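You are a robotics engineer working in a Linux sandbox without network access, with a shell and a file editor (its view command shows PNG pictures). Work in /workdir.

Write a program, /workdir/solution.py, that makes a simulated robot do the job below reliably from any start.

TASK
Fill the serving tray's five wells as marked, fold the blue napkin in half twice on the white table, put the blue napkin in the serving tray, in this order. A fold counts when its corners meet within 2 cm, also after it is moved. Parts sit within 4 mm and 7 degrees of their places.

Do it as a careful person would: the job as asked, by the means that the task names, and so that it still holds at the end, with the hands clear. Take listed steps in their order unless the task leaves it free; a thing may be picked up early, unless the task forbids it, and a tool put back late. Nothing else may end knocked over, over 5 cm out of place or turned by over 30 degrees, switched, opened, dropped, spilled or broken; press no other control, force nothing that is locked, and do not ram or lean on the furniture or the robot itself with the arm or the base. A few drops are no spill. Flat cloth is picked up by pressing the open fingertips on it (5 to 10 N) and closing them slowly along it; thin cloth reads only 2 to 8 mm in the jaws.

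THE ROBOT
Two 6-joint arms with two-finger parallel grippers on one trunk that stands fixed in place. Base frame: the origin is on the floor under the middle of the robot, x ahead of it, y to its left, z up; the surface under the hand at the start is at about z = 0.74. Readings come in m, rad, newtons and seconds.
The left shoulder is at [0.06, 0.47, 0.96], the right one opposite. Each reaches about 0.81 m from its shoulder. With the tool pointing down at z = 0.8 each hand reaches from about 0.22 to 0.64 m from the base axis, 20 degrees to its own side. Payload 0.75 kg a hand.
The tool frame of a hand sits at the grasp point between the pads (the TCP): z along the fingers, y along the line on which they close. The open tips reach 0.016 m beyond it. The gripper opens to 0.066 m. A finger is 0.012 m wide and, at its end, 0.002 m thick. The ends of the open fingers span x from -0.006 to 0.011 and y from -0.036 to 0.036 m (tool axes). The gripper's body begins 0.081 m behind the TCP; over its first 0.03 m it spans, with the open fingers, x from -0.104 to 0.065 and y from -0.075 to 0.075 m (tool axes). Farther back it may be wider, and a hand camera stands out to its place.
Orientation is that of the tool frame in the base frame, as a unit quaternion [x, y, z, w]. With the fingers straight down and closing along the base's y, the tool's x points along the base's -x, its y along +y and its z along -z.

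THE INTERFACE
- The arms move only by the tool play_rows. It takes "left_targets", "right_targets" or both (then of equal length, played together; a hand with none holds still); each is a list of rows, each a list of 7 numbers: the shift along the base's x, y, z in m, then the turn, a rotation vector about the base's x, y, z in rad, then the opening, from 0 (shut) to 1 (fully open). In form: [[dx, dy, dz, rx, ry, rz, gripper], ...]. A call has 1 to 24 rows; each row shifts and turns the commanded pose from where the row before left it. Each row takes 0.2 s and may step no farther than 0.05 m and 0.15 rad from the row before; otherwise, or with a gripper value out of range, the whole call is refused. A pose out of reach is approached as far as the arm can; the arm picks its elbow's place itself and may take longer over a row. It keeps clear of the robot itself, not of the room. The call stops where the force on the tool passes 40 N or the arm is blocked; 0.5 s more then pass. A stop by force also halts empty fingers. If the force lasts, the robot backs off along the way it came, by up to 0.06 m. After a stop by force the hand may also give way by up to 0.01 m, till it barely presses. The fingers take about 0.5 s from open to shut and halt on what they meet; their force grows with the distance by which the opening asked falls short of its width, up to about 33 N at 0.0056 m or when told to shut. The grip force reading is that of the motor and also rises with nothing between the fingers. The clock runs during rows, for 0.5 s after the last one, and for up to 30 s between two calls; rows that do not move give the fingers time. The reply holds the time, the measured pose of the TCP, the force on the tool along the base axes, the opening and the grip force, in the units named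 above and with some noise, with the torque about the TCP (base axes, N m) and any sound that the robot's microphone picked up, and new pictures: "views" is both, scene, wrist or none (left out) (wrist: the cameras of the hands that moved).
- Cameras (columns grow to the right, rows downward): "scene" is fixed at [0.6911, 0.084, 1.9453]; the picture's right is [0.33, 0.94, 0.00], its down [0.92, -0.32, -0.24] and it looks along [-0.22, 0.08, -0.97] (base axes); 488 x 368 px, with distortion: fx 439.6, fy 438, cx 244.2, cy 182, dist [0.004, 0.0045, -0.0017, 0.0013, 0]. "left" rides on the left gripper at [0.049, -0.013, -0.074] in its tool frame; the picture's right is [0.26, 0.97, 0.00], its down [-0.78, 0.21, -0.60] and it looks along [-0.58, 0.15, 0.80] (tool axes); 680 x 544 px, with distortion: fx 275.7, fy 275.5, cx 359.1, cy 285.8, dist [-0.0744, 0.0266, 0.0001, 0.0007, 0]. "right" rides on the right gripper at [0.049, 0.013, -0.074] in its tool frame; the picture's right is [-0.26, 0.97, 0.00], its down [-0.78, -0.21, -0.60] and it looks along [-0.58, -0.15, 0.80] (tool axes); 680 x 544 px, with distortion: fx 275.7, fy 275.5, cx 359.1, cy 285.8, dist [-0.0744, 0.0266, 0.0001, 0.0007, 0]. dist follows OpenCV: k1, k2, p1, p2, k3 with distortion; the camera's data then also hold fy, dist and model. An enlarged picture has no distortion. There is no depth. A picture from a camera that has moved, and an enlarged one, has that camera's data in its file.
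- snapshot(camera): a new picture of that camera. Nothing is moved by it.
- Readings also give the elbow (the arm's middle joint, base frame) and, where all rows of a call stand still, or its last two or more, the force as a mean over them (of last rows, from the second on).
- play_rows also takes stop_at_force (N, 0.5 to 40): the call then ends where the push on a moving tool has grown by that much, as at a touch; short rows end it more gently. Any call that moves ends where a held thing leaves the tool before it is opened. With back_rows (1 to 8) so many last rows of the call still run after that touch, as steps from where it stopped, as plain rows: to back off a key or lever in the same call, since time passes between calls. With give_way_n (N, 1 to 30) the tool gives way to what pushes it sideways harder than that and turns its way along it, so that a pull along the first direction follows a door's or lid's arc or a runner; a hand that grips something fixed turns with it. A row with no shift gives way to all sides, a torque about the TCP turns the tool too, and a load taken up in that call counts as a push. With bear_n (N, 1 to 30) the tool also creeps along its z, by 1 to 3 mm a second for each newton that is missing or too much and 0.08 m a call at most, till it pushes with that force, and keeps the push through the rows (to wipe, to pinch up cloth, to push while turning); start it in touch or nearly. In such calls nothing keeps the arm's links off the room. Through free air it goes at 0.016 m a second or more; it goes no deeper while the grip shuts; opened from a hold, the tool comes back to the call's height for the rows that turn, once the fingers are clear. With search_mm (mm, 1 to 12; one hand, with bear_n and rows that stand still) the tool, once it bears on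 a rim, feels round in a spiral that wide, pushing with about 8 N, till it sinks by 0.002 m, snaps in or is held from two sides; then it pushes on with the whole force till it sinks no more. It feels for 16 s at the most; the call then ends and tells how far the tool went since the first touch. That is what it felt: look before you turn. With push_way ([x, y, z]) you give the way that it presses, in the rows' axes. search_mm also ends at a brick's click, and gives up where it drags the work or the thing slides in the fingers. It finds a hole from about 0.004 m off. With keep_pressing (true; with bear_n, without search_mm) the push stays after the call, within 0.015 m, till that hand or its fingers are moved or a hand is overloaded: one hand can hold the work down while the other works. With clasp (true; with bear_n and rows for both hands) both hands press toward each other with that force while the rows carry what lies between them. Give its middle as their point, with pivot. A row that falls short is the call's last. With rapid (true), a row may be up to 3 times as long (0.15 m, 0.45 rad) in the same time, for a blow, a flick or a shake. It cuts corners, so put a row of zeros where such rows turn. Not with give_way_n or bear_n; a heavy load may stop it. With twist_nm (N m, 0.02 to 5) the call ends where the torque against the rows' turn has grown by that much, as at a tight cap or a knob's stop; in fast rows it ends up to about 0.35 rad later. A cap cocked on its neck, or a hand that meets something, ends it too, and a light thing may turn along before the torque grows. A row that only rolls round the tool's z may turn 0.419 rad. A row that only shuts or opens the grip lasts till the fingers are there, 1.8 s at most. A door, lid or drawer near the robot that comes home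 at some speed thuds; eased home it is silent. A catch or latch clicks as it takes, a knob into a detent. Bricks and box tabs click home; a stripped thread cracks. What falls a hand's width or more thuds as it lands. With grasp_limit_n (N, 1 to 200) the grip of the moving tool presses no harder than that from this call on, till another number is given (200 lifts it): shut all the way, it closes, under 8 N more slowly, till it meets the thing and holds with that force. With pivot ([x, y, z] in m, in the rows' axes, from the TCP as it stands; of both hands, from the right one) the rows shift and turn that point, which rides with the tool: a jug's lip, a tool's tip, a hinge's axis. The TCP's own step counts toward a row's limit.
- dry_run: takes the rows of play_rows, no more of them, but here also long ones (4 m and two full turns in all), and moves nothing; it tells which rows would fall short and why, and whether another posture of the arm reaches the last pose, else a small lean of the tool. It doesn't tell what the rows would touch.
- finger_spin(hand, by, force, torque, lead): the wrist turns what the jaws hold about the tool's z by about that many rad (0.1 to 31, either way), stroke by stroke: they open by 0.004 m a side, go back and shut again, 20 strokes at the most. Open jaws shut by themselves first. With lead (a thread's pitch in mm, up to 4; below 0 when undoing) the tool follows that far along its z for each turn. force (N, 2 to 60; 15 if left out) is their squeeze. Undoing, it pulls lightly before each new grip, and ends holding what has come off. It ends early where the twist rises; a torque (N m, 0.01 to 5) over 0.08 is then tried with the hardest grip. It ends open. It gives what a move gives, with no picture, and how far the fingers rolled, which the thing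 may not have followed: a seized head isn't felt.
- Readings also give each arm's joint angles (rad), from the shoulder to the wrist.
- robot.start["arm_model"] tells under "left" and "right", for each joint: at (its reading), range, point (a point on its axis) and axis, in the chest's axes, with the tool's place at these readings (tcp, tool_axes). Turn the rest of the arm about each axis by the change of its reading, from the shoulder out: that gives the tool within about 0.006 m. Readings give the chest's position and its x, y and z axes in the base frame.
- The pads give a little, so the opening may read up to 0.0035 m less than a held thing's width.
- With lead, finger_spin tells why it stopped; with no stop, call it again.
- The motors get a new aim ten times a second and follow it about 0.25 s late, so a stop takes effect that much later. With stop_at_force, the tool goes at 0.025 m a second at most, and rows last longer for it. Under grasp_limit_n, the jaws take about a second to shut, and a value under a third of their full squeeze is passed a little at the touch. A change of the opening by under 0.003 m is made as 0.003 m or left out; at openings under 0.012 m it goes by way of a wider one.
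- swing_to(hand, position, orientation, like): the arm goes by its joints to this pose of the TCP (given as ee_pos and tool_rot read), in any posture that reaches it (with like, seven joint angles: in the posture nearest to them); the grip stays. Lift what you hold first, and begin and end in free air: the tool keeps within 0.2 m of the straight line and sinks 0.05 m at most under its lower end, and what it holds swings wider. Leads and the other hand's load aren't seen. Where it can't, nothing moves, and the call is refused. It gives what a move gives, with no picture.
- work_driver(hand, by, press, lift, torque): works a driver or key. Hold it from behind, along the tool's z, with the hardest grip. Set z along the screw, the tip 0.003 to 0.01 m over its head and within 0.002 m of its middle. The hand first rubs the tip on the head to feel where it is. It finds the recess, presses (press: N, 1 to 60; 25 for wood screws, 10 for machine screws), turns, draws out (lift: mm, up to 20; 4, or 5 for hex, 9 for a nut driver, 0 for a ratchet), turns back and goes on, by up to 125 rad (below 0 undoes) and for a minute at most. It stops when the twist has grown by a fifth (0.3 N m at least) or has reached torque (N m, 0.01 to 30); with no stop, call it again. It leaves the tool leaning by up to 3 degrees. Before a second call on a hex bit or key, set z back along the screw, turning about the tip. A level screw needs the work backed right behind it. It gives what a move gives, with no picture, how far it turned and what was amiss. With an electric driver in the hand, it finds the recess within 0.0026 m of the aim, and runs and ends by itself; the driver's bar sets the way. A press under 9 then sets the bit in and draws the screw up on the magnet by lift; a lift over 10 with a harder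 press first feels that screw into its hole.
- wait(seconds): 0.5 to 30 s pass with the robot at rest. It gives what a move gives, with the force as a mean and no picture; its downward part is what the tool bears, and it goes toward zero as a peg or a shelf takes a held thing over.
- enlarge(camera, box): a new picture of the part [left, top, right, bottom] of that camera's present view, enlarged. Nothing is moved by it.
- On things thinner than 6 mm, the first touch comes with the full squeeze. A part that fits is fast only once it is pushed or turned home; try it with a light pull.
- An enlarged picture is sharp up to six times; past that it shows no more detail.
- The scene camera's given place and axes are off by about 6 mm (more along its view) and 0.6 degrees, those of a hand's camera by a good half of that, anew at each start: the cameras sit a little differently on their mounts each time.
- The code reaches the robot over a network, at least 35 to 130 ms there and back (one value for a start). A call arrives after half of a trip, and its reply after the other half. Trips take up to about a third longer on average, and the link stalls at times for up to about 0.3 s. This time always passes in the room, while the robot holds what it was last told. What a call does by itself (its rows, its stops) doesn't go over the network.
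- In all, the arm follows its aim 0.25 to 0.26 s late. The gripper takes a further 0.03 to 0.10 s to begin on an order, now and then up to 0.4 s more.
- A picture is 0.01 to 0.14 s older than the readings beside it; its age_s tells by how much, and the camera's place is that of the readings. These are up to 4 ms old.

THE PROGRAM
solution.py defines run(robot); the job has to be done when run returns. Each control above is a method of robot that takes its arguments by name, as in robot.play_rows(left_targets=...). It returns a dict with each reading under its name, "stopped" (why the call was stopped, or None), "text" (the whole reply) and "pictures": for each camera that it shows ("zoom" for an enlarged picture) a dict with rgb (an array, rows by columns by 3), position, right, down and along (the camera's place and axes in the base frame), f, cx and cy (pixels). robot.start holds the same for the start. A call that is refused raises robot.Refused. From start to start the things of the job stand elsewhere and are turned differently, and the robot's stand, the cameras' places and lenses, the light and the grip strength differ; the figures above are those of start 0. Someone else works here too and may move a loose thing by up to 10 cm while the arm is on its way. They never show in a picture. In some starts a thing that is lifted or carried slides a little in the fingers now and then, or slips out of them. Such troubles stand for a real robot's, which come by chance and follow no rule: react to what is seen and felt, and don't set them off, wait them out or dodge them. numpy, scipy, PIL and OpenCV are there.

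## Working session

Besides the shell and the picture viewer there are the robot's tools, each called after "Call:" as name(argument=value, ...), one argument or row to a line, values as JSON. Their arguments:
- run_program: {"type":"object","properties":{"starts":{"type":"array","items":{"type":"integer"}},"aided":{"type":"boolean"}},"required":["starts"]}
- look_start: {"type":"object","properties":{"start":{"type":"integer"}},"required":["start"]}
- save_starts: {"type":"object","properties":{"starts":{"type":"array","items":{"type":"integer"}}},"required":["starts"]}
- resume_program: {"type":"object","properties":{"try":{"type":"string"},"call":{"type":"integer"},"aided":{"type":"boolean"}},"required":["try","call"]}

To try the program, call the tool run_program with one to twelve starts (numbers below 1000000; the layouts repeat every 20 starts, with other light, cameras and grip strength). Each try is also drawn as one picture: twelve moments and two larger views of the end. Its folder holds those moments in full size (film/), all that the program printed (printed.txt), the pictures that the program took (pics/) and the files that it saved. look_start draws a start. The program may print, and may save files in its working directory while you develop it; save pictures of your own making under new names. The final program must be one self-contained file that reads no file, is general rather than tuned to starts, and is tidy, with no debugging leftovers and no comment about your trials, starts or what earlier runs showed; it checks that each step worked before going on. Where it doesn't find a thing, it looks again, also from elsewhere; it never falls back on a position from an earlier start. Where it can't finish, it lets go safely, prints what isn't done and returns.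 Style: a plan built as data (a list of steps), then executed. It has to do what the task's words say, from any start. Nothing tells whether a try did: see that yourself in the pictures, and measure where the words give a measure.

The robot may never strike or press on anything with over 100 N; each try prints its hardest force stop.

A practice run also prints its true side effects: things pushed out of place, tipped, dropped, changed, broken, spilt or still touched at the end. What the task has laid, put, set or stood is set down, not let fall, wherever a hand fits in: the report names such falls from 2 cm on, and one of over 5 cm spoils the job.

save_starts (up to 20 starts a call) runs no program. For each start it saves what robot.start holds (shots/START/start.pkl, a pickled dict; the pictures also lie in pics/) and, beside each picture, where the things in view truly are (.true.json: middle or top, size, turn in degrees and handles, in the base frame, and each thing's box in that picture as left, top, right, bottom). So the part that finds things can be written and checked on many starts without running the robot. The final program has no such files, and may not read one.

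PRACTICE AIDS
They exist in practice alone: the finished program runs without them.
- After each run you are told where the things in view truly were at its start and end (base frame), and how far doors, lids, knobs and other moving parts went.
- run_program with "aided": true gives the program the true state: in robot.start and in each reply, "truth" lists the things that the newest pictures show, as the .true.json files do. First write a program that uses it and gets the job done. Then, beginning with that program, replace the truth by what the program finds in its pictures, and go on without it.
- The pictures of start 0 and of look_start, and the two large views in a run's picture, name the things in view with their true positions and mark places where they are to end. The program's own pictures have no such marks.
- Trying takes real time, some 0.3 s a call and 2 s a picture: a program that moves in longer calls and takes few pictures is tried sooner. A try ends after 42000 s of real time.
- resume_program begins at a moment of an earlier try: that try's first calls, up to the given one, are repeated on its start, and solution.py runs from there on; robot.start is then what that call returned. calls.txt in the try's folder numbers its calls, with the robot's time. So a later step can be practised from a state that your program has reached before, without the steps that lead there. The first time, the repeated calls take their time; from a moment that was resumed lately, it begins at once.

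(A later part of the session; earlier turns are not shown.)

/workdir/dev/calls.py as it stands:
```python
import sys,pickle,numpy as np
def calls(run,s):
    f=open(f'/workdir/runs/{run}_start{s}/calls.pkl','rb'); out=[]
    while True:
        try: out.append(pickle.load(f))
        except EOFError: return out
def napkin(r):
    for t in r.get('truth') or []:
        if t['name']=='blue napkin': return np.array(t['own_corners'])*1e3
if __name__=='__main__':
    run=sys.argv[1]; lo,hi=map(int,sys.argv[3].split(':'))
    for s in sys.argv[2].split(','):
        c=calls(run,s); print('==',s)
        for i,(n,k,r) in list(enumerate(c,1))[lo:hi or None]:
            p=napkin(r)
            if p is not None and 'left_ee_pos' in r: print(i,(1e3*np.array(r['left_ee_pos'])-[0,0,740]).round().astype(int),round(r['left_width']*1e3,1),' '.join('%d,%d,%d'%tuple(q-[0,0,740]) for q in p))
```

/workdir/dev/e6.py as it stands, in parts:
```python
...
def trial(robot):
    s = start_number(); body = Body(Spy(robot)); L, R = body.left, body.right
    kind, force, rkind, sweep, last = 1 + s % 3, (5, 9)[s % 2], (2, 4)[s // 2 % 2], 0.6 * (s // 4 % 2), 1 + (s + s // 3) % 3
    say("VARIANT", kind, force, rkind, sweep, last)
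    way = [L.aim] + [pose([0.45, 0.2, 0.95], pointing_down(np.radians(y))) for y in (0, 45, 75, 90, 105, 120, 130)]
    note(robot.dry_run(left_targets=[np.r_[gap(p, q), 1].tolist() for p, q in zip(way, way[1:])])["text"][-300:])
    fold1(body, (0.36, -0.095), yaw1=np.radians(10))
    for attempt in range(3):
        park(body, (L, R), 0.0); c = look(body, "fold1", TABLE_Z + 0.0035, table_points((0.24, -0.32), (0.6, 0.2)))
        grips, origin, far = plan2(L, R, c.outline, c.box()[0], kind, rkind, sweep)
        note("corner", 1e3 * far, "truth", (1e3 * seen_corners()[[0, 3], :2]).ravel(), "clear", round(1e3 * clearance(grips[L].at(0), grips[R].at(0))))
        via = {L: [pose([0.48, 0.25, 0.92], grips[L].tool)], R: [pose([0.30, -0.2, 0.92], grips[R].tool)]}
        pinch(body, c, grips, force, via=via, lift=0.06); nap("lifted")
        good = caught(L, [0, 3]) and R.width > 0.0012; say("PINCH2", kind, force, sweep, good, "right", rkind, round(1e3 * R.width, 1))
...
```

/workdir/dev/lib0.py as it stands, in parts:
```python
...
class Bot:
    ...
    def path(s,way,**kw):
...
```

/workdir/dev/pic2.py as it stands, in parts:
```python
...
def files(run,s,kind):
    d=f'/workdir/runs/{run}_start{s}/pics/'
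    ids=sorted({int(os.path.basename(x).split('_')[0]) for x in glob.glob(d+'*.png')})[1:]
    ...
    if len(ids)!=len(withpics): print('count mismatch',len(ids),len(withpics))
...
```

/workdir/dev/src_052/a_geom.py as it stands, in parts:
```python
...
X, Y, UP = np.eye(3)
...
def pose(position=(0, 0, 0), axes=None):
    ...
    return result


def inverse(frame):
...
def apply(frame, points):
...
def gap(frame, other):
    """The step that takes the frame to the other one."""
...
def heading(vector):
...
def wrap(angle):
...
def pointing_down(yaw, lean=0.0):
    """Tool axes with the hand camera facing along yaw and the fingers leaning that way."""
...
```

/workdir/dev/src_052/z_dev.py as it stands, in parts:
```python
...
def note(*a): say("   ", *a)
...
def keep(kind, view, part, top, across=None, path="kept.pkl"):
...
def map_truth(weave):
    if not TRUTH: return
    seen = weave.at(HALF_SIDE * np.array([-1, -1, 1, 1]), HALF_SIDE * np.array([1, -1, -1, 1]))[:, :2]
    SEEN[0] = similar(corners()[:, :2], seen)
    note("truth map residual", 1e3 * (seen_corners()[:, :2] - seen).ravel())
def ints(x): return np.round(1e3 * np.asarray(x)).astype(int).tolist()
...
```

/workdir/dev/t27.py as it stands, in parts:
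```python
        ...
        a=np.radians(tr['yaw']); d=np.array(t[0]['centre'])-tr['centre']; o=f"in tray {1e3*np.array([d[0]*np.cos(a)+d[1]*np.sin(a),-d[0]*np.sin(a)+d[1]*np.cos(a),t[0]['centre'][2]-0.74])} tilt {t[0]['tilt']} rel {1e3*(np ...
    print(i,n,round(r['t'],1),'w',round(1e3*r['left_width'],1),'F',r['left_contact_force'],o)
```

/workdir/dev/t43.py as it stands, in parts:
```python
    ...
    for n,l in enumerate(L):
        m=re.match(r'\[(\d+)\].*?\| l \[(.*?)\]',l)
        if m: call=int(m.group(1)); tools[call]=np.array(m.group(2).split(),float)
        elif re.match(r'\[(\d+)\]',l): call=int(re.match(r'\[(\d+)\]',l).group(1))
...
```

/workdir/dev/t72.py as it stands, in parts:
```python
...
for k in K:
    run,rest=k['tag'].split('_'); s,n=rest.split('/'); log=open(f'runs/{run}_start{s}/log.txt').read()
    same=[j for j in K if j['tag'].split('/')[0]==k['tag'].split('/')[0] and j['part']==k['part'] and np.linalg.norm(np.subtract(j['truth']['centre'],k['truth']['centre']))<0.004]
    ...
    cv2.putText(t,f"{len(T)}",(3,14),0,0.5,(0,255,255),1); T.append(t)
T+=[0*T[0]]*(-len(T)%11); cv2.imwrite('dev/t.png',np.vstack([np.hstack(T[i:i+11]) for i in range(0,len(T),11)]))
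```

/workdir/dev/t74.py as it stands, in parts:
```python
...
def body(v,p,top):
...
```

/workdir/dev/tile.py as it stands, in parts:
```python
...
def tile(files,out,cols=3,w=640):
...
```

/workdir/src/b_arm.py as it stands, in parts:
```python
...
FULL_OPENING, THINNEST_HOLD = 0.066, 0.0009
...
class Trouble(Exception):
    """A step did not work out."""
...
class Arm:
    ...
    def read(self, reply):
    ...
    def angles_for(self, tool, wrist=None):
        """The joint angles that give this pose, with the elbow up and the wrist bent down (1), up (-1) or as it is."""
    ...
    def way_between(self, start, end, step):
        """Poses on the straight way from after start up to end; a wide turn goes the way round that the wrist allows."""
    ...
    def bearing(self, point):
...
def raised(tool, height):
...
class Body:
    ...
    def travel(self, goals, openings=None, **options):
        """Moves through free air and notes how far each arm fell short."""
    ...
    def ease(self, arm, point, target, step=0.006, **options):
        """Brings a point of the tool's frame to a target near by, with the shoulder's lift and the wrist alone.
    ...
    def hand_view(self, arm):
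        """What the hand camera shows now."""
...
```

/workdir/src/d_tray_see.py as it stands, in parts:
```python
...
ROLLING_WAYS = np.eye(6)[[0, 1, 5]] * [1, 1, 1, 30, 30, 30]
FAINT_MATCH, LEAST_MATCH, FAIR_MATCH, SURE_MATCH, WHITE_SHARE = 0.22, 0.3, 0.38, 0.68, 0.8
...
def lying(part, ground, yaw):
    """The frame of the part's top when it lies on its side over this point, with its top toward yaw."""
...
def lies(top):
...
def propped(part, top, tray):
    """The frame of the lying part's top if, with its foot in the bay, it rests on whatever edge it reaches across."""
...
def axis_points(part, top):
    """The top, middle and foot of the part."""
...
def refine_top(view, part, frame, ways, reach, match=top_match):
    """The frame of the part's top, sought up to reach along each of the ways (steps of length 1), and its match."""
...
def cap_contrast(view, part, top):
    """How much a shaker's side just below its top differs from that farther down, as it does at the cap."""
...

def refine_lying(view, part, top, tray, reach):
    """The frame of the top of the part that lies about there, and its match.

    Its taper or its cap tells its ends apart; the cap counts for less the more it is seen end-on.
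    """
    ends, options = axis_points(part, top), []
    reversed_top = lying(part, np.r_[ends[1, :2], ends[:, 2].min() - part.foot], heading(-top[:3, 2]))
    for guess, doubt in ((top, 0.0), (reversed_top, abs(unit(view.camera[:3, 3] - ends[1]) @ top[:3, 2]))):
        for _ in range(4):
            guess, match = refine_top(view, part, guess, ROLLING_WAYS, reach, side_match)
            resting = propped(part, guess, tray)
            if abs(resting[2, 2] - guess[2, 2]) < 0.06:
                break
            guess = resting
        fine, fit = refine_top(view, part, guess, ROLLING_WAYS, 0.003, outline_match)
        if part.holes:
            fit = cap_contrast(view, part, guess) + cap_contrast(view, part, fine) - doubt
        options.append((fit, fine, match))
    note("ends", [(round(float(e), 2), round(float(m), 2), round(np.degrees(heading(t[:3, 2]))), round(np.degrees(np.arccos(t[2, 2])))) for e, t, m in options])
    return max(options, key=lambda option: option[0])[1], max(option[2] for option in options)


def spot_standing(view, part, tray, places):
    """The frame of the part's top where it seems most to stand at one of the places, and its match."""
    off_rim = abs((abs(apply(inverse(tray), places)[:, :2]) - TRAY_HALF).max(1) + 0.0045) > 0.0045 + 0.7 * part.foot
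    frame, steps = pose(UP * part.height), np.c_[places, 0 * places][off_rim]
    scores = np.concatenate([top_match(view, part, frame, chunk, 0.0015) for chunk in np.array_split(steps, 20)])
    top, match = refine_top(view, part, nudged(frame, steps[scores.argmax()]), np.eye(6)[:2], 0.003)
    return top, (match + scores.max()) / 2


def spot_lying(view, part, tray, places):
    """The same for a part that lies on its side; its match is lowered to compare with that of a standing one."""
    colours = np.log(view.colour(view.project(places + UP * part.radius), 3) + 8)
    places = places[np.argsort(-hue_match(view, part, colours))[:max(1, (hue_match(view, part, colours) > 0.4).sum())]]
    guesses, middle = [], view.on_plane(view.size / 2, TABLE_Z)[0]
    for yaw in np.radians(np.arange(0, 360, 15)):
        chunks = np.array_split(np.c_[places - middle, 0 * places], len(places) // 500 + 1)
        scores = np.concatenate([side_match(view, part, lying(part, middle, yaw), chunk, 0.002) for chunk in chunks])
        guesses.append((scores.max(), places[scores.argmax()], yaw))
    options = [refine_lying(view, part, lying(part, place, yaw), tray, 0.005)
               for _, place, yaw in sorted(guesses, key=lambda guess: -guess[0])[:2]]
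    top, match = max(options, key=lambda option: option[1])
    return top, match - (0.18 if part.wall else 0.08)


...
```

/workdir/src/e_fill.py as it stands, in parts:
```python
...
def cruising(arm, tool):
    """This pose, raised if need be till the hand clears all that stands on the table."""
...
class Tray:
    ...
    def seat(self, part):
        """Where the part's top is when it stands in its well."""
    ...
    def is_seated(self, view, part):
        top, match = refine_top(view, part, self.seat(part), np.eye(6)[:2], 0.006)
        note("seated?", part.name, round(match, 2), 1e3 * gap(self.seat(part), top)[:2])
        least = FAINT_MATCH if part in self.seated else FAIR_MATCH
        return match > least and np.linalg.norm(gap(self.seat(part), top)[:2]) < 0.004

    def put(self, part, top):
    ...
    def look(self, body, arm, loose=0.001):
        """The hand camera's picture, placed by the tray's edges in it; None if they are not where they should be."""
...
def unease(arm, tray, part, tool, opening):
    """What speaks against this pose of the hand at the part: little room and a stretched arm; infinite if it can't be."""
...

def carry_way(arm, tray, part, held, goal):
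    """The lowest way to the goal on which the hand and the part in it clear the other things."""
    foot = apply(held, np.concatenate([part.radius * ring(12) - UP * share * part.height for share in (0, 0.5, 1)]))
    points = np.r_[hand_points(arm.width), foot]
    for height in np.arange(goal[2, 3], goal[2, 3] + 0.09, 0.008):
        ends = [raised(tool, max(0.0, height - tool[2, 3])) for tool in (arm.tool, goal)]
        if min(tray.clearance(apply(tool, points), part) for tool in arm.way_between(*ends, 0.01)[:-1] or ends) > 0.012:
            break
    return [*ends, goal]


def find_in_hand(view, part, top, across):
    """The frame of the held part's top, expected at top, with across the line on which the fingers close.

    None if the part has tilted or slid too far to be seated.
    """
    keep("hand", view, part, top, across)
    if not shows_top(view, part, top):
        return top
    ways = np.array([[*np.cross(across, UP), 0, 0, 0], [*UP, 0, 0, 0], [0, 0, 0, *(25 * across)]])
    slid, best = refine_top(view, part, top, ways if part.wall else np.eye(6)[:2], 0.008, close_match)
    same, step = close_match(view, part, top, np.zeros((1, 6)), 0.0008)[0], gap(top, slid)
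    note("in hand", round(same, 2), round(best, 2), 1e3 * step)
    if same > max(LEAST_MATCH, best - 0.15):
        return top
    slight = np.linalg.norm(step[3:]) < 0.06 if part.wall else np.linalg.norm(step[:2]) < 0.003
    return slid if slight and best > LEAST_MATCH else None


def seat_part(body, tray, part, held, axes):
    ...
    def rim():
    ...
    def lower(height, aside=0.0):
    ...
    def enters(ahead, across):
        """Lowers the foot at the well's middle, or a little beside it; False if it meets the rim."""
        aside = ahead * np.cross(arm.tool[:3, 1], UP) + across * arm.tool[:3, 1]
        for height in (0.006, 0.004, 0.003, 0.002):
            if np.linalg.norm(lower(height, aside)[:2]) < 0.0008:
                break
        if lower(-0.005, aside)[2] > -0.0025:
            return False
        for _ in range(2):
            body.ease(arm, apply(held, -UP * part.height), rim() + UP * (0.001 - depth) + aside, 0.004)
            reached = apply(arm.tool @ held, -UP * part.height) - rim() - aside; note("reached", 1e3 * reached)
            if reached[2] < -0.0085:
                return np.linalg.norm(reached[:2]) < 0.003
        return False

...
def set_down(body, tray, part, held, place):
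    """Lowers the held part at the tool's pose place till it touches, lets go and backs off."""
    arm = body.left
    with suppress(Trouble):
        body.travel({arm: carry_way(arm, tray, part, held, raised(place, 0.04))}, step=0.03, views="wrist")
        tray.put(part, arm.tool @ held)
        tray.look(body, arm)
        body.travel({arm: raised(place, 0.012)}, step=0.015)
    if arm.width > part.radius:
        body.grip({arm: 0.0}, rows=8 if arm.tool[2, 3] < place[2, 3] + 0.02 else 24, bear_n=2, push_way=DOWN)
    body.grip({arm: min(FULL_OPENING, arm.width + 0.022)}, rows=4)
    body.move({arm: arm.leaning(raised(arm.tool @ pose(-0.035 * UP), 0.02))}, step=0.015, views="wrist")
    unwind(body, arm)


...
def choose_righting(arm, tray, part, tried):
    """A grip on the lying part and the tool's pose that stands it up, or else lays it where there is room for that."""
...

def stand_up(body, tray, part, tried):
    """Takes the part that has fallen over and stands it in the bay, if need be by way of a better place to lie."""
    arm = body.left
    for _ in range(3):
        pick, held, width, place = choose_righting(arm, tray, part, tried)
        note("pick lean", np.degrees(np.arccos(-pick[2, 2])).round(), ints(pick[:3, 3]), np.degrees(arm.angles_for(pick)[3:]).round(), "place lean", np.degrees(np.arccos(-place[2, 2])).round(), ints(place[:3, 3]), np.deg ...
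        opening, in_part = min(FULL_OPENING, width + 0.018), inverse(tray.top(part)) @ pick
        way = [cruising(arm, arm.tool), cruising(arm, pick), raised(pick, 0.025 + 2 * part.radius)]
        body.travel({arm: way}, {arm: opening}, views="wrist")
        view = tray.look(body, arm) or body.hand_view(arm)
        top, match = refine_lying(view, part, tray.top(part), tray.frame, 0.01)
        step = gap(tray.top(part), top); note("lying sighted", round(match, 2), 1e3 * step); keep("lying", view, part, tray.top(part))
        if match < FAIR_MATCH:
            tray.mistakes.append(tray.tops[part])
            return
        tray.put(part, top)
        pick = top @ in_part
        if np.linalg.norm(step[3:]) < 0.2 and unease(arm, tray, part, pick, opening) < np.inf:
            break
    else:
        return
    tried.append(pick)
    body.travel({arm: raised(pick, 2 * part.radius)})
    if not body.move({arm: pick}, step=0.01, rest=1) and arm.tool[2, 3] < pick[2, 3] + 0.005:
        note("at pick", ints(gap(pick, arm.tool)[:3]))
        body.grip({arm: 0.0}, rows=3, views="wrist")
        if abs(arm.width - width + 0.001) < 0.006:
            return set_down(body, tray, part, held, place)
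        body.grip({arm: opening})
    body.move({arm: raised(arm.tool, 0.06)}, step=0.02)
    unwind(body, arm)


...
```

```bash
cd /workdir && cp -r src dev/src_054 && python3 - <<'E'
p='src/d_tray_see.py'; t=open(p).read()
a=t.index("def refine_lying("); b=t.index("def spot_standing(")
t=t[:a]+'''def refine_lying(view, part, top, tray, reach):
    """The frame of the top of the part that lies about there, its match, and how well its taper or its cap fits."""
    for _ in range(4):
        top, match = refine_top(view, part, top, ROLLING_WAYS, reach, side_match)
        resting = propped(part, top, tray)
        if abs(resting[2, 2] - top[2, 2]) < 0.06:
            break
        top = resting
    fine, fit = refine_top(view, part, top, ROLLING_WAYS, 0.003, outline_match)
    return fine, match, cap_contrast(view, part, top) + cap_contrast(view, part, fine) if part.holes else fit


def refine_either_way(view, part, top, tray, reach):
    """The same if the part may also lie the other way round; it has to be seen from its side."""
    ends = axis_points(part, top)
    reversed_top = lying(part, np.r_[ends[1, :2], ends[:, 2].min() - part.foot], heading(-top[:3, 2]))
    tops, matches, fits = zip(*[refine_lying(view, part, guess, tray, reach) for guess in (top, reversed_top)])
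    note("ends", [(round(float(e), 2), round(float(m), 2), round(np.degrees(heading(t[:3, 2]))), round(np.degrees(np.arccos(t[2, 2])))) for e, t, m in zip(fits, tops, matches)])
    return tops[np.argmax(fits)], max(matches), max(fits)


'''+t[b:]
t=t.replace('''    options = [refine_lying(view, part, lying(part, place, yaw), tray, 0.005)
               for _, place, yaw in sorted(guesses, key=lambda guess: -guess[0])[:2]]
    top, match = max(options''','''    options = [refine_either_way(view, part, lying(part, place, yaw), tray, 0.005)
               for _, place, yaw in sorted(guesses, key=lambda guess: -guess[0])[:2]]
    top, match, _ = max(options''')
open(p,'w').write(t)

p='src/e_fill.py'; t=open(p).read()
a=t.index("def stand_up("); b=t.index("    tried.append(pick)\n    body.travel({arm: raised(pick, 2 * part.radius)})")
t=t[:a]+'''def stand_up(body, tray, part, tried):
    """Takes the part that has fallen over and stands it in the bay, if need be by way of a better place to lie."""
    arm = body.left

    def sight(way, opening, refine, reach):
        body.travel({arm: [cruising(arm, arm.tool), cruising(arm, way), way]}, {arm: opening}, views="wrist")
        view = tray.look(body, arm) or body.hand_view(arm)
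        top, match, _ = refine(view, part, tray.top(part), tray.frame, reach); note("lying sighted", round(match, 2), 1e3 * gap(tray.top(part), top)); keep("lying", view, part, tray.top(part))
        if match < FAIR_MATCH:
            tray.mistakes.append(tray.tops[part])
            raise Trouble(f"the {part.name} does not lie where it seemed to")
        tray.put(part, top)

    middle = axis_points(part, tray.top(part))[1]
    yaw = arm.bearing(middle) + wrap(2 * (heading(tray.top(part)[:3, 2]) - arm.bearing(middle)) + np.pi) / 2
    sight(cruising(arm, pose(middle, pointing_down(yaw))), FULL_OPENING, refine_either_way, 0.016)
    for _ in range(3):
        pick, held, width, place = choose_righting(arm, tray, part, tried)
        note("pick lean", np.degrees(np.arccos(-pick[2, 2])).round(), ints(pick[:3, 3]), np.degrees(arm.angles_for(pick)[3:]).round(), "place lean", np.degrees(np.arccos(-place[2, 2])).round(), ints(place[:3, 3]), np.degrees(arm.angles_for(place)[3:]).round(), "width", width, "RELAY" * int(lies(place @ held)))
        opening, in_part = min(FULL_OPENING, width + 0.018), inverse(tray.top(part)) @ pick
        sight(raised(pick, 0.025 + 2 * part.radius), opening, refine_lying, 0.006)
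        pick = tray.top(part) @ in_part
        if unease(arm, tray, part, pick, opening) < np.inf:
            break
    else:
        return
'''+t[b:]
t=t.replace('''def carry_way(arm, tray, part, held, goal):
    """The lowest way to the goal on which the hand and the part in it clear the other things."""''','''def carry_way(arm, tray, part, held, goal, spare=0.012):
    """The lowest way to the goal on which the hand and the part in it clear the other things by spare."""''')
t=t.replace("for tool in arm.way_between(*ends, 0.01)[:-1] or ends) > 0.012:","for tool in arm.way_between(*ends, 0.01)[:-1] or ends) > spare:")
t=t.replace("carry_way(arm, tray, part, held, raised(place, 0.04))}","carry_way(arm, tray, part, held, raised(place, 0.04), 0.03)}")
t=t.replace("    if same > max(LEAST_MATCH, best - 0.15):","    if same > max(LEAST_MATCH, 0.8 * best):")
t=t.replace('''            body.ease(arm, apply(held, -UP * part.height), rim() + UP * (0.001 - depth) + aside, 0.004)
            reached = apply(arm.tool @ held, -UP * part.height) - rim() - aside; note("reached", 1e3 * reached)
            if reached[2] < -0.0085:
                return np.linalg.norm(reached[:2]) < 0.003
''','''            reached = lower(0.001 - depth, aside); note("reached", 1e3 * reached)
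            if reached[2] < -0.0085:
                return np.linalg.norm(reached[:2]) < 0.003
''')
t=t.replace('''        least = FAINT_MATCH if part in self.seated else FAIR_MATCH
        return match > least and np.linalg.norm(gap(self.seat(part), top)[:2]) < 0.004''','''        least, farthest = (FAINT_MATCH, 0.0055) if part in self.seated else (FAIR_MATCH, 0.004)
        return match > least and np.linalg.norm(gap(self.seat(part), top)[:2]) < farthest''')
open(p,'w').write(t)
E
sed -n '/def carry_way/,/^def find_in_hand/p' src/e_fill.py; sed -n '/    def travel/,/^    def grip/p' src/b_arm.py | head -50; cat src/c_cloth_see.py
```

```text
def carry_way(arm, tray, part, held, goal, spare=0.012):
    """The lowest way to the goal on which the hand and the part in it clear the other things by spare."""
    foot = apply(held, np.concatenate([part.radius * ring(12) - UP * share * part.height for share in (0, 0.5, 1)]))
    points = np.r_[hand_points(arm.width), foot]
    for height in np.arange(goal[2, 3], goal[2, 3] + 0.09, 0.008):
        ends = [raised(tool, max(0.0, height - tool[2, 3])) for tool in (arm.tool, goal)]
        if min(tray.clearance(apply(tool, points), part) for tool in arm.way_between(*ends, 0.01)[:-1] or ends) > spare:
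            break
    return [*ends, goal]


def find_in_hand(view, part, top, across):
    def travel(self, goals, openings=None, **options):
        """Moves through free air and notes how far each arm fell short."""
        stopped = self.move(goals, openings, rest=1, **options)
        if stopped:
            raise Trouble(f"an arm was stopped on its way ({stopped})")
        for arm in goals:
            arm.correct()

    def ease(self, arm, point, target, step=0.006, **options):
        """Brings a point of the tool's frame to a target near by, with the shoulder's lift and the wrist alone.

        The tool tilts a little, but no stiff joint has to turn back against its friction.
        """
        angles, start, shift = arm.angles_for(arm.aim), apply(arm.aim, point), target - apply(arm.aim_tool, point)
        shares = np.linspace(0, 1, int(np.linalg.norm(shift) / step) + 2)[1:]
        way = [arm.bring(angles, [1, 3, 4], point, start + share * shift) for share in shares]
        stopped = self.play({arm: way + way[-1:]}, **options)
        arm.correct()
        return stopped

    def hand_view(self, arm):
        """What the hand camera shows now."""
        if arm.name not in self.pictures:
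            self.pictures.update(self.robot.snapshot(camera=arm.name)["pictures"])
        return arm.view(self.pictures[arm.name])

    def scene_view(self, points=None):
        """A new picture from the scene camera, enlarged round the points if there are any."""
        if points is None:
            view = View(self.robot.snapshot(camera="scene")["pictures"]["scene"])
        else:
            pixels = self.overview.project(points)
            low = np.clip(pixels.min(0), 0, self.overview.size - 20)
            high = np.clip(pixels.max(0), low + 20, self.overview.size)
            view = View(self.robot.enlarge(camera="scene", box=[int(v) for v in (*low, *high)])["pictures"]["zoom"])
        view.camera[:3, 3] += self.scene_shift
        return view


# ---------------------------------------------------------------- seeing the napkin

CHECK_LOOK = (0.85, 0.52, 0.17, 0.25)
CHECK_PITCH, STRIPE, CHECKS = 0.0603, 0.0133, 6
HALF_SIDE = CHECKS * CHECK_PITCH / 2
WORK_AREA = ((0.16, -0.42), (0.86, 0.62))


class Map:
    """A picture redrawn as seen from straight above, on a level plane; rows run along x and columns along y."""

    def __init__(self, view, low, high, height, cell=0.001):
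        self.low, self.cell, self.height = np.array(low[:2], float), cell, height
        axes = [np.arange(a, b, cell) for a, b in zip(low[:2], high[:2])]
        self.points = grid(*axes, [height]).reshape(len(axes[0]), len(axes[1]), 3)
        pixels = view.project(self.points)
        self.seen = view.sees(pixels, 0)
        self.rgb = view.colour(pixels, 0.5) * self.seen[..., None]
        bright = self.rgb[self.seen] if self.seen.any() else np.ones((1, 3))
        self.white = np.median(bright[bright.min(1) >= np.percentile(bright.min(1), 85)], 0)
        self.shade = self.rgb / np.maximum(self.white, 1)

    def place(self, columns_rows):
        cells = np.asarray(columns_rows, float).reshape(-1, 2)[:, ::-1]
        return np.c_[self.low + cells * self.cell, np.full(len(cells), self.height)]

    def cells(self, points):
        return ((np.asarray(points)[..., :2] - self.low) / self.cell)[..., ::-1]

    def blueness(self):
        red, _, blue = np.moveaxis(self.shade, -1, 0)
        return (blue - red) / (blue + red + 0.1)


def check_edges(plan):
    """The outlines of the napkin's dark squares."""
    dark = plan.blueness() > 0.27
    red = cv2.GaussianBlur(plan.shade[..., 0], (0, 0), 0.8)
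    slope = np.stack(np.gradient(cv2.GaussianBlur(red, (0, 0), 1.2))[::-1], -1)
    edges = Edges()
    for outline in cv2.findContours(dark.astype(np.uint8), cv2.RETR_LIST, cv2.CHAIN_APPROX_NONE)[0]:
        if cv2.contourArea(outline) * plan.cell ** 2 < 4e-4:
            continue
        cells = outline[::8, 0].astype(np.float32)
        outward = unit(sample(slope, cells))
        offsets = np.arange(-4, 4.1, 0.25)
        rise = np.maximum(np.gradient(sample(red, cells[:, None] + outward[:, None] * offsets[:, None]), axis=1), 0)
        weights = np.maximum(rise - 0.5 * rise.max(1, keepdims=True), 0) + 1e-9
        cells = cells + outward * ((weights * offsets).sum(1) / weights.sum(1))[:, None]
        across = np.c_[outward[:, ::-1], np.zeros(len(cells))]
        edges += Edges(plan.place(cells), np.cross(UP, across), [CHECK_LOOK] * len(cells))[rise.sum(1) > 0.2]
    return edges


def flat(point, yaw):
    """A frame on the table."""
    return pose([point[0], point[1], TABLE_Z], turn(UP * yaw))


def on_table(points):
    return points * [1, 1, 0] + UP * TABLE_Z


def rigid_fit(points, places):
    """The level shift and turn that take the points closest to the places."""
    a, b = points - points.mean(0), places - places.mean(0)
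    rotation = turn(UP * np.arctan2(np.cross(a, b)[:, 2].sum(), (a * b)[:, :2].sum()))
    return pose(places.mean(0) - rotation @ points.mean(0), rotation)


class Cloth:
    """What a picture shows of the napkin: its outline, the middles of its whole dark squares, and their edges."""

    def __init__(self, view, height, area):
        self.plan = plan = Map(view, *area, height)
        self.blue = blue = cv2.GaussianBlur(plan.blueness(), (0, 0), 1.0) * (plan.shade[..., 2] > 0.3)
        squares = cv2.morphologyEx((blue > 0.27).astype(np.uint8), cv2.MORPH_OPEN, np.ones((5, 5)))
        cloth = cv2.morphologyEx((blue > 0.045) * cv2.dilate(squares, np.ones((45, 45))), cv2.MORPH_CLOSE, np.ones((5, 5)))
        labels, count = ndimage.label(cv2.morphologyEx(cloth, cv2.MORPH_OPEN, np.ones((3, 3))))
        darks = ndimage.sum(blue > 0.27, labels, np.arange(count + 1))
        if darks[1:].max(initial=0) * plan.cell ** 2 < 0.003:
            raise Trouble("the napkin is not in sight")
        mask = ndimage.binary_fill_holes(labels == 1 + darks[1:].argmax())
        self.outline = plan.place(cv2.findContours(mask.astype(np.uint8), cv2.RETR_EXTERNAL, cv2.CHAIN_APPROX_NONE)[0][0])
        self.share = mask.sum() * plan.cell ** 2 / (2 * HALF_SIDE) ** 2
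        self.edges = check_edges(plan)
        red = cv2.GaussianBlur(plan.shade[..., 0], (0, 0), 0.8)
        dark = mask & (red < (np.median(red[mask & (blue > 0.27)]) + np.median(red[mask & (blue < 0.2)])) / 2)
        dark = cv2.morphologyEx(dark.astype(np.uint8), cv2.MORPH_OPEN, np.ones((7, 7)))
        _, _, stats, middles = cv2.connectedComponentsWithStats(dark)
        sizes = stats[:, cv2.CC_STAT_AREA] * (plan.cell / (CHECK_PITCH - STRIPE)) ** 2
        self.squares = plan.place(middles[(sizes > 0.8) & (sizes < 1.25)])

    def box(self):
        """The frame of the smallest rectangle round the outline, turned by 45 degrees at most, and its sides."""
        corners = cv2.boxPoints(cv2.minAreaRect(self.outline[:, :2].astype(np.float32)))
        frame = flat(corners.mean(0), wrap(4 * heading(corners[1] - corners[0])) / 4)
        return frame, np.ptp(apply(inverse(frame), self.outline), axis=0)[:2]

    def border(self, point, outward, width=0.015):
        """The outline's outermost place on the line through the point."""
        offsets = self.outline - point
        reach = offsets[abs(offsets @ np.cross(UP, outward)) < width] @ outward
        if not len(reach):
            raise Trouble("the napkin's border is hidden")
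        return point + outward * np.median(reach[reach > reach.max() - 0.006])

    def blueness_at(self, points):
        return sample(self.blue, self.plan.cells(points))


class Weave:
    """The napkin's own shape, taken while it lies open: where its threads run, in a frame at its middle.

    Once it is folded, the frame is that of the layer which was last seen on top.
    """

    def __init__(self):
        self.frame, self.threads, self.squares, self.weights = np.eye(4), None, None, None

    def learn(self, cloth):
        frame, _ = cloth.box()
        if len(cloth.squares) < 30:
            raise Trouble("the napkin is not seen lying open")
        local = apply(inverse(frame), cloth.squares)[:, :2]
        index = np.round((local - (local.min(0) + local.max(0)) / 2) / CHECK_PITCH - 0.5) + 0.5
        self.threads = np.c_[index * CHECK_PITCH, np.zeros(len(index))]
        for axis, way in enumerate(np.eye(3)[:2]):
            beyond = [cloth.squares[index[:, axis] * side > 2] + side * CHECK_PITCH / 2 * frame[:3, axis] for side in (-1, 1)]
            low, high = (np.median(cloth.blueness_at(points)) for points in beyond)
            self.threads += np.sign(low - high) * STRIPE / 2 * way
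        self.frame = rigid_fit(self.threads, cloth.squares)
        self.squares = apply(inverse(self.frame), cloth.squares)
        nearness = self.nearness(self.threads)
        self.weights = np.linalg.solve(nearness + 0.01 * np.eye(len(nearness)), self.squares - self.threads)

    def nearness(self, threads):
        distances = np.linalg.norm(np.reshape(threads, (-1, 1, 3)) - self.threads, axis=2)
        return np.exp(-0.5 * (distances / 0.08) ** 2)

    def at(self, along, across):
        """Where the point lies that is that far from the middle, counted along the threads."""
        threads = np.stack(np.broadcast_arrays(along, across, 0.0), -1)
        return on_table(apply(self.frame, threads + (self.nearness(threads) @ self.weights).reshape(threads.shape)))

    def follow(self, cloth, guess, uppermost):
        """Finds the frame of the part that is uppermost (a test on thread places), from a guess."""
        own = self.squares[uppermost(self.threads)]
        for reach in (0.029, 0.015, 0.006):
            distances = np.linalg.norm(apply(guess, own)[:, None] - cloth.squares, axis=2)
            matched = distances.min(1, initial=1) < reach
            if matched.sum() < max(2, len(own) / 2):
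                raise Trouble("the napkin's top layer does not lie flat")
            guess = rigid_fit(own[matched], cloth.squares[distances.argmin(1)[matched]])
        self.frame = guess


def see_napkin(body, height):
    """The napkin in an enlarged scene picture, taken to lie at this height over the table."""
    outline = Cloth(body.scene_view(), TABLE_Z + height, WORK_AREA).outline[:, :2]
    middle, half = (outline.min(0) + outline.max(0)) / 2, np.maximum(np.ptp(outline, axis=0) / 2 + 0.04, 0.2)
    view = body.scene_view(grid(*np.transpose([middle - half, middle + half]), [TABLE_Z]))
    return Cloth(view, TABLE_Z + height, (middle - half - 0.05, middle + half + 0.05))
```

```bash
cd /workdir && python3 - <<'E'
import glob,cv2,numpy as np,sys,re
sys.path.insert(0,'dev'); from pic2 import files; from tile import tile
ims=[]
for s in (120,130,125,136,147,127):
    log=open(f'runs/054_start{s}/log.txt').read(); n=int(re.findall(r'\n\[(\d+)\]',log[:log.index('FOLD2')])[-1]); fs=files('054',s,'zoom'); c=min(x for x in fs if x>n)
    im=cv2.imread(fs[c]); h,w=im.shape[:2]; im=im[h//6:h*5//6,w//6:w*5//6].copy(); cv2.putText(im,f's{s}',(4,24),0,0.8,(0,0,255),2); ims.append(im); print(s,fs[c],im.shape)
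tile(ims,'dev/t.png',3,500)
E
```

```text
120 /workdir/runs/054_start120/pics/217_zoom.png (248, 325, 3)
130 /workdir/runs/054_start130/pics/274_zoom.png (248, 325, 3)
125 /workdir/runs/054_start125/pics/279_zoom.png (248, 325, 3)
136 /workdir/runs/054_start136/pics/264_zoom.png (248, 325, 3)
147 /workdir/runs/054_start147/pics/159_zoom.png (248, 325, 3)
127 /workdir/runs/054_start127/pics/154_zoom.png (248, 325, 3)
```

View /workdir/dev/t.png

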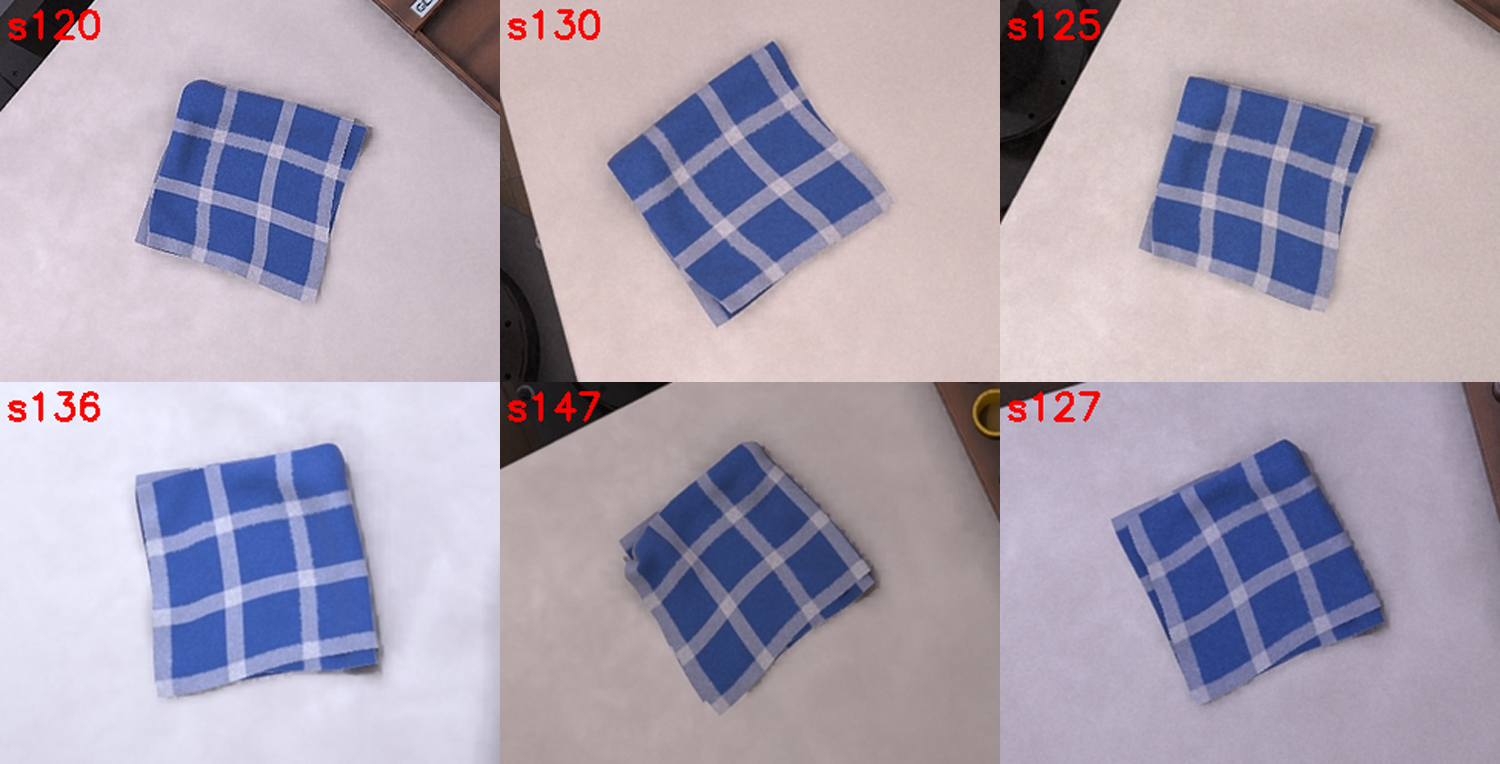

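```bash
cd /workdir && for s in 127 147; do echo == $s; grep -E '^AT (shut|seen|drawn|half|laid)|held \[|NAPKIN (closed|hanging|laid)|yaw' runs/054_start$s/log.txt | cut -c1-170; done; grep -nE '^\[1(0[4-9]|1[0-9]|2[0-9])\]' runs/054_start147/log.txt | cut -c1-60 | tr '\n' ' ' | cut -c1-1500; python3 dev/t50.py 054 | head -14
```

```text
== 127
    NAPKIN closed [[331, 119, 741], [306, -244, 741], [627, -272, 741], [650, 91, 741]] 0.756 0.94 d03 d12 d01 d23 d02 d13 320 322 364 364 490 480
    NAPKIN hanging [[580, 80, 756], [576, -281, 755], [594, -289, 759], [589, 72, 765]] 0.934 0.1 d03 d12 d01 d23 d02 d13 15 20 361 361 369 353
    NAPKIN laid [[523, 88, 741], [529, -275, 741], [530, -279, 742], [513, 83, 742]] 0.76 0.51 d03 d12 d01 d23 d02 d13 11 4 363 362 367 358
AT shut tip off [0, -2, 6] corners from goal [[46, 27, 22], [43, -334, 1], [44, -338, 2], [37, 22, 23]] top 0.768 w 1.8
    held [44, 30, -11]
AT seen tip off [-44, -29, 10] corners from goal [[1, 1, 21], [1, -362, 1], [1, -367, 2], [-7, -7, 22]] top 0.768 w 2.0
    NAPKIN closed [[522, 88, 760], [516, -262, 741], [516, -267, 742], [514, 79, 762]] 0.768 0.5 d03 d12 d01 d23 d02 d13 12 5 351 347 356 342
AT drawn tip off [-61, 229, 188] corners from goal [[-16, 260, 202], [0, 4, 1], [0, 0, 2], [-22, 249, 203]] top 0.947 w 1.8
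    yaw 3.1063680366984627 1.052814450194212
AT half tip off [-46, 89, 70] corners from goal [[-3, 121, 79], [0, 4, 1], [0, 0, 2], [-10, 112, 82]] top 0.826 w 1.8
AT laid tip off [-45, 36, 14] corners from goal [[0, 65, 25], [0, 3, 1], [0, -1, 2], [-8, 51, 33]] top 0.773 w 1.8
    NAPKIN closed [[551, -98, 742], [547, -92, 741], [547, -96, 742], [541, -99, 743]] 0.77 0.25 d03 d12 d01 d23 d02 d13 10 4 7 7 4 9
== 147
    NAPKIN closed [[349, 127, 741], [308, -234, 741], [630, -265, 741], [644, 98, 741]] 0.755 0.89 d03 d12 d01 d23 d02 d13 296 323 363 363 482 472
    NAPKIN hanging [[578, 88, 773], [570, -274, 758], [574, -290, 761], [610, 69, 767]] 0.937 0.08 d03 d12 d01 d23 d02 d13 38 17 362 361 378 345
    NAPKIN laid [[518, 87, 741], [526, -275, 741], [525, -287, 741], [519, 76, 742]] 0.762 0.51 d03 d12 d01 d23 d02 d13 11 12 362 363 374 351
AT shut tip off [-1, -1, 3] corners from goal [[39, 34, 19], [44, -325, 1], [43, -337, 1], [35, 25, 18]] top 0.768 w 1.9
    held [44, 29, -9]
AT seen tip off [-44, -28, 8] corners from goal [[-5, 8, 17], [1, -353, 1], [0, -364, 1], [-9, -2, 17]] top 0.768 w 1.9
    NAPKIN closed [[517, 89, 756], [511, -262, 741], [509, -273, 741], [515, 78, 757]] 0.768 0.49 d03 d12 d01 d23 d02 d13 11 11 351 351 362 340
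AT drawn tip off [-38, 217, 187] corners from goal [[6, 246, 200], [1, 11, 1], [0, 1, 1], [-1, 233, 205]] top 0.947 w 1.9
    yaw 6.049393676817148 0.2692416059384023
AT half tip off [-47, 89, 69] corners from goal [[-11, 127, 77], [1, 12, 1], [0, 2, 1], [-11, 112, 81]] top 0.828 w 1.9
AT laid tip off [-45, 35, 13] corners from goal [[-19, 77, 14], [2, 9, 1], [1, -1, 1], [-8, 54, 29]] top 0.773 w 1.9
305:[104] t=207.1 (362) | r [ 447.9 -111.7  855.9] e[-1.1  0 307:[105] t=210.9 (373) | r [ 243.4 -499.6 1000.1] e[3.1 0.7 309:[108] t=212.4 (379) | r [ 238.7 -499.3 1001.1] e[-1.7  1 311:[111] t=217.2 (395) | r [319.8  68.3 841.4] e[ 0.2 -0.3  313:[112] t=218.4 (399) | r [351.6  80.5 774.3] e[ 2.7 -3.9  314:[113] t=221.2 (410) | r [352.4  85.1 760.4] e[  3.4   0. 316:[114] t=224.5 (428) | r [362.8  77.2 760.5] e[-5.1 16.6  320:[115] t=225.9 (434) | r [370.1  54.6 786. ] e[  3.2 -10. 322:[116] t=227.1 (440) | r [367.3  55.  796.6] e[  2.3 -10. 324:[117] t=229.6 (452) | r [368.7 144.1 930.8] e[ 3.9 -9.6  328:[120] t=232.8 (470) | r [372.    2.9 814.5] e[ 3.7 -8.3  332:[122] t=235.1 (482) | r [378.5 -42.3 768.1] e[ 4.8 -3.5  335:[123] t=236.5 (489) | r [391.7 -63.6 764.9] e[ 0.2 -2.8  337:[124] t=238.3 (496) | r [392.8 -68.4 841.7] e[ 1.5 -8.1  338:[125] t=241.7 (507) | r [ 243.7 -510.7  992. ] e[  3.2 - 339:[126] t=243.1 (513) | l [486.1 -21.1 781.4] e[ 1.   0.9  341:[127] t=245.5 (521) | l [490.6 -66.2 855.7] e[ 1.   0.4  343:[128] t=247.5 (524) | l [473.3 176.6 941.1] e[2.3 1.7 0. 344:[129] t=250.9 (527) | l [361.  250.3 999.8] e[1. 0. 0.]  
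12 retries 0
54_start147 1 [296, 323] ['2.2', '1.9'] [2, 10] [2, 12] ['[-1, 179, 2, 179]']
54_start136 1 [318, 322] ['1.9', '2.3'] [12, 4] [0, 4] ['[-1, 179, 2, 179]']
54_start120 1 [321, 320] ['2.0', '2.0'] [17, 4] [-2, 4] ['[-2, 180, 1, 179]']
54_start125 1 [320, 322] ['1.9', '1.9'] [13, 5] [2, 6] ['[-1, 180, 3, 180]']
54_start127 1 [320, 322] ['2.2', '1.8'] [11, 5] [0, 4] ['[-2, 180, 1, 179]']
54_start133 1 [322, 320] ['1.9', '3.5'] [13, 6] [2, 4] ['[0, 180, 1, 179]']
54_start131 1 [321, 321] ['2.0', '1.9'] [12, 4] [0, 4] ['[-1, 178, 1, 177]']
54_start134 1 [321, 322] ['2.3', '2.3'] [10, 5] [2, 6] ['[-1, 180, 1, 179]']
54_start154 1 [321, 322] ['1.8', '1.6'] [14, 4] [0, 4] ['[0, 180, 1, 179]']
54_start122 1 [322, 322] ['2.6', '1.9'] [13, 5] [0, 6] ['[-2, 180, 2, 180]']
54_start131 1 [321, 321] ['2.0', '1.9'] [12, 4] [0, 4] ['[-1, 178, 1, 177]']
54_start134 1 [321, 322] ['2.3', '2.3'] [10, 5] [2, 6] ['[-1, 180, 1, 179]']
54_start154 1 [321, 322] ['1.8', '1.6'] [14, 4] [0, 4] ['[0, 180, 1, 179]']
```

```bash
cd /workdir && cat > dev/t75.py <<'E'
import sys,re; sys.path.insert(0,'dev')
from calls import *
for a in sys.argv[1:]:
    run,s=a.split(':'); C=calls(run,s); log=open(f'runs/{run}_start{s}/log.txt').read(); u=log[:log.index('NAPKIN closed')]
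    n=int(re.findall(r'\n\[(\d+)\]',u)[-1]); n0=int(re.findall(r'\n\[(\d+)\]',u[:u.index('    pressed',u.rindex('truth map'))])[-1]); print('==',a); p0=None
    for i in range(n0-1,n+1):
        nm,k,r=C[i-1]; p=napkin(r)
        if p is None: continue
        p0=p if p0 is None else p0
        print(i,len(k.get('left_targets',k.get('right_targets',[]))),'LR'[0]*('left_targets' in k)+'R'*('right_targets' in k),k.get('bear_n'),(p-p0)[:,:2].round().astype(int).tolist(),np.round(r['left_contact_force']),np.round(r['right_contact_force']),round(1e3*r['left_width'],1),round(1e3*r['right_width'],1))
    print('  ',' | '.join(l.strip() for l in u[u.rindex('truth map'):].split('\n') if 'pressed' in l or 'closed' in l))
E
python3 dev/t75.py 054:147 043:61 046:68 046:77 054:127
```

```text
== 054:147
78 4 LR None [[0, 0], [0, 0], [0, 0], [0, 0]] [ 2. -2.  3.] [-2. -0.  2.] 46.0 46.0
79 9 LR 4 [[2, 0], [2, 0], [0, 0], [0, 0]] [-8.  8.  6.] [-8. -3.  8.] 46.0 45.7
80 4 LR None [[2, 0], [1, 0], [0, 0], [0, 0]] [-0. -0. -5.] [-2. -1. -5.] 46.0 46.0
81 4 LR None [[2, 0], [1, 0], [0, 0], [0, 0]] [-1.  2.  3.] [2. 1. 4.] 46.0 46.0
82 9 LR 4 [[3, 0], [2, 0], [0, 0], [0, 0]] [-6.  5.  9.] [-2. -1.  8.] 46.2 45.9
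83 14 LR 4 [[43, 8], [20, 10], [-17, 3], [-21, 4]] [-8.  8.  7.] [-3. -2.  7.] 2.2 1.9
   pressed left [-2.1  0.6  1.9] [ 0.2  0.4 -0.2] | pressed right [-2.5 -2.8  0.9] [-0.4  0.3  0. ] | pressed left [-1.9 -3.7  1.9] [-0.2 -0.2 -0.3] | pressed right [0.8 1.2 1.1] [-0.  -0.1  0.5] | closed left [-1.6 -4.   1.9] [-0.3 -0.3  0. ] WIDTH 2.2 | closed right [1.6 1.4 1. ] [ 0.1 -0.2  0.5] WIDTH 1.9
== 043:61
82 4 LR None [[0, 0], [0, 0], [0, 0], [0, 0]] [-12.   9.   3.] [0. 1. 2.] 47.0 46.4
83 9 LR 4 [[3, 1], [0, 0], [0, 0], [-1, -1]] [-11.  10.   7.] [ 1. -0.  9.] 47.0 46.4
84 14 LR 4 [[21, -10], [25, -11], [-46, -7], [-16, -14]] [-5.  4.  7.] [3. 1. 7.] 2.2 2.7
   pressed left [ 1.3 -1.8  3.4] [-0.4 -0.4 -0.1] | pressed right [-0.9 -0.5  2.5] [-0.2  0.  -0.1] | closed left [ 1.4 -4.   3.1] [-0.6 -0.6 -0.5] WIDTH 2.2 | closed right [-1.  -0.   2.6] [-0.2 -0.1  0. ] WIDTH 2.7
== 046:68
10 4 LR None [[0, 0], [0, 0], [0, 0], [0, 0]] [ 2. -2.  3.] [0. 1. 2.] 45.8 47.8
11 9 LR 4 [[3, 0], [3, -1], [-1, 0], [0, 0]] [-7.  9.  6.] [-2. -0.  9.] 45.8 44.9
12 4 L None [[2, 0], [3, -1], [-1, 0], [0, 0]] [ 0. -0. -5.] [-1.  1.  8.] 45.8 47.6
13 4 L None [[2, -1], [3, -2], [-1, 0], [0, 0]] [ 2. -2.  4.] [1. 0. 9.] 45.8 44.7
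14 9 L 4 [[3, -1], [3, -2], [-1, 0], [0, 0]] [-4.  3.  8.] [-2. -1.  9.] 45.8 44.7
15 4 L None [[2, -1], [4, -2], [-1, 0], [0, 0]] [ 4. -6. -4.] [0. 1. 8.] 45.8 44.7
16 4 L None [[2, -1], [3, -1], [-1, 0], [0, 0]] [ 2. -1.  3.] [-1.  0.  9.] 45.8 47.6
17 9 L 4 [[3, -1], [4, -2], [-1, 0], [0, 0]] [-2.  3.  8.] [-2. -1.  9.] 45.8 44.7
18 14 LR 4 [[44, 4], [22, 7], [-19, 3], [-20, 3]] [ 5. -6.  8.] [2. 1. 7.] 3.5 2.0
   pressed left [-2.9  1.4  1.5] [ 0.5  0.8 -0.2] | pressed right [ 0.9 -1.8  0.2] [-0.1 -0.1  0.1] | pressed left [3.6 2.4 1.3] [-0.1 -0.5  0.4] | pressed left [-1.4 -2.9  1.2] [-0.4  0.1  0.1] | closed left [-1.4 -3.9  1.2] [-0.4 -0.  -0.7] WIDTH 3.5 | closed right [ 1.9 -2.2  0. ] [-0.2 -0.1  0.3] WIDTH 2.0
== 046:77
18 4 LR None [[0, 0], [0, 0], [0, 0], [0, 0]] [ 3. -1.  2.] [-1. -2.  3.] 46.9 47.6
19 9 LR 4 [[-1, -1], [3, -1], [1, 1], [0, 1]] [-6.  5.  7.] [-1. -2.  6.] 46.7 47.4
20 14 LR 4 [[17, -3], [25, -2], [-22, -2], [-19, -1]] [1. 0. 8.] [3. 2. 7.] 2.1 3.7
   pressed left [-0.8  1.5  2.7] [ 0.4  0.3 -0. ] | pressed right [-1.1  1.2  2.4] [ 0.1 -0.  -0. ] | closed left [-0.2  1.3  2.6] [ 0.3  0.3 -0.3] WIDTH 2.1 | closed right [-1.1  2.3  2.2] [ 0.3 -0.1 -0.2] WIDTH 3.7
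== 054:127
71 4 LR None [[0, 0], [0, 0], [0, 0], [0, 0]] [0. 0. 3.] [2. 0. 2.] 47.8 47.0
72 9 LR 4 [[3, 0], [1, 0], [0, 0], [-1, 1]] [1. 1. 6.] [-4. -2.  8.] 44.8 46.8
73 4 L None [[3, 0], [1, 0], [0, 0], [0, 1]] [ 0. -0. -5.] [-3. -2.  8.] 47.8 46.8
74 4 L None [[3, 0], [1, 0], [0, 0], [0, 1]] [-2.  2.  2.] [-3. -1.  7.] 47.8 46.8
75 9 L 4 [[3, 0], [1, 0], [0, 0], [-1, 1]] [-3.  1.  6.] [-3. -2.  7.] 47.6 46.8
76 4 L None [[3, 0], [1, 0], [0, 0], [0, 1]] [ 1. -1. -4.] [-3. -2.  8.] 47.6 46.8
77 4 L None [[3, 0], [1, 0], [0, 0], [0, 1]] [ 1. -0.  2.] [-3. -1.  7.] 47.6 46.8
78 9 L 4 [[6, 1], [1, 1], [0, -1], [-1, 0]] [-8.  6.  7.] [-2. -2.  7.] 46.4 46.8
79 14 LR 4 [[25, 0], [18, 0], [-20, -4], [-15, -3]] [-8.  7.  6.] [-5. -3.  7.] 2.2 1.8
   pressed left [-2.2 -0.2  2.8] [ 0.1  0.2 -0.4] | pressed right [-1.8 -1.5  2.4] [-0.4  0.2  0.4] | pressed left [-1.  -0.7  2.9] [0.1 0.6 0.7] | pressed left [0.7 2.7 2.7] [ 0.1 -0.1 -0.4] | closed left [2.1 0.5 2.9] [-0.1 -0.6 -0.9] WIDTH 2.2 | closed right [-1.4 -1.1  2.3] [-0.4 -0.1  0.7] WIDTH 1.8
```

```bash
cd /workdir && python3 - <<'E'
import glob,cv2,numpy as np,sys,re
sys.path.insert(0,'dev'); from pic2 import files; from tile import tile
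ims=[]
for run,s,kind in (('054',147,'left'),('043',61,'right'),('046',68,'left'),('046',77,'right'),('054',127,'left'),('054',127,'right')):
    log=open(f'runs/{run}_start{s}/log.txt').read(); n=int(re.findall(r'\n\[(\d+)\]',log[:log.index('NAPKIN closed')])[-1]); fs=files(run,s,kind)
    im=cv2.imread(fs[n]); cv2.putText(im,f'{run} s{s} {kind}',(4,24),0,0.8,(0,0,255),2); ims.append(im)
tile(ims,'dev/t.png',3,500)
E
```

```text
(no output)
```

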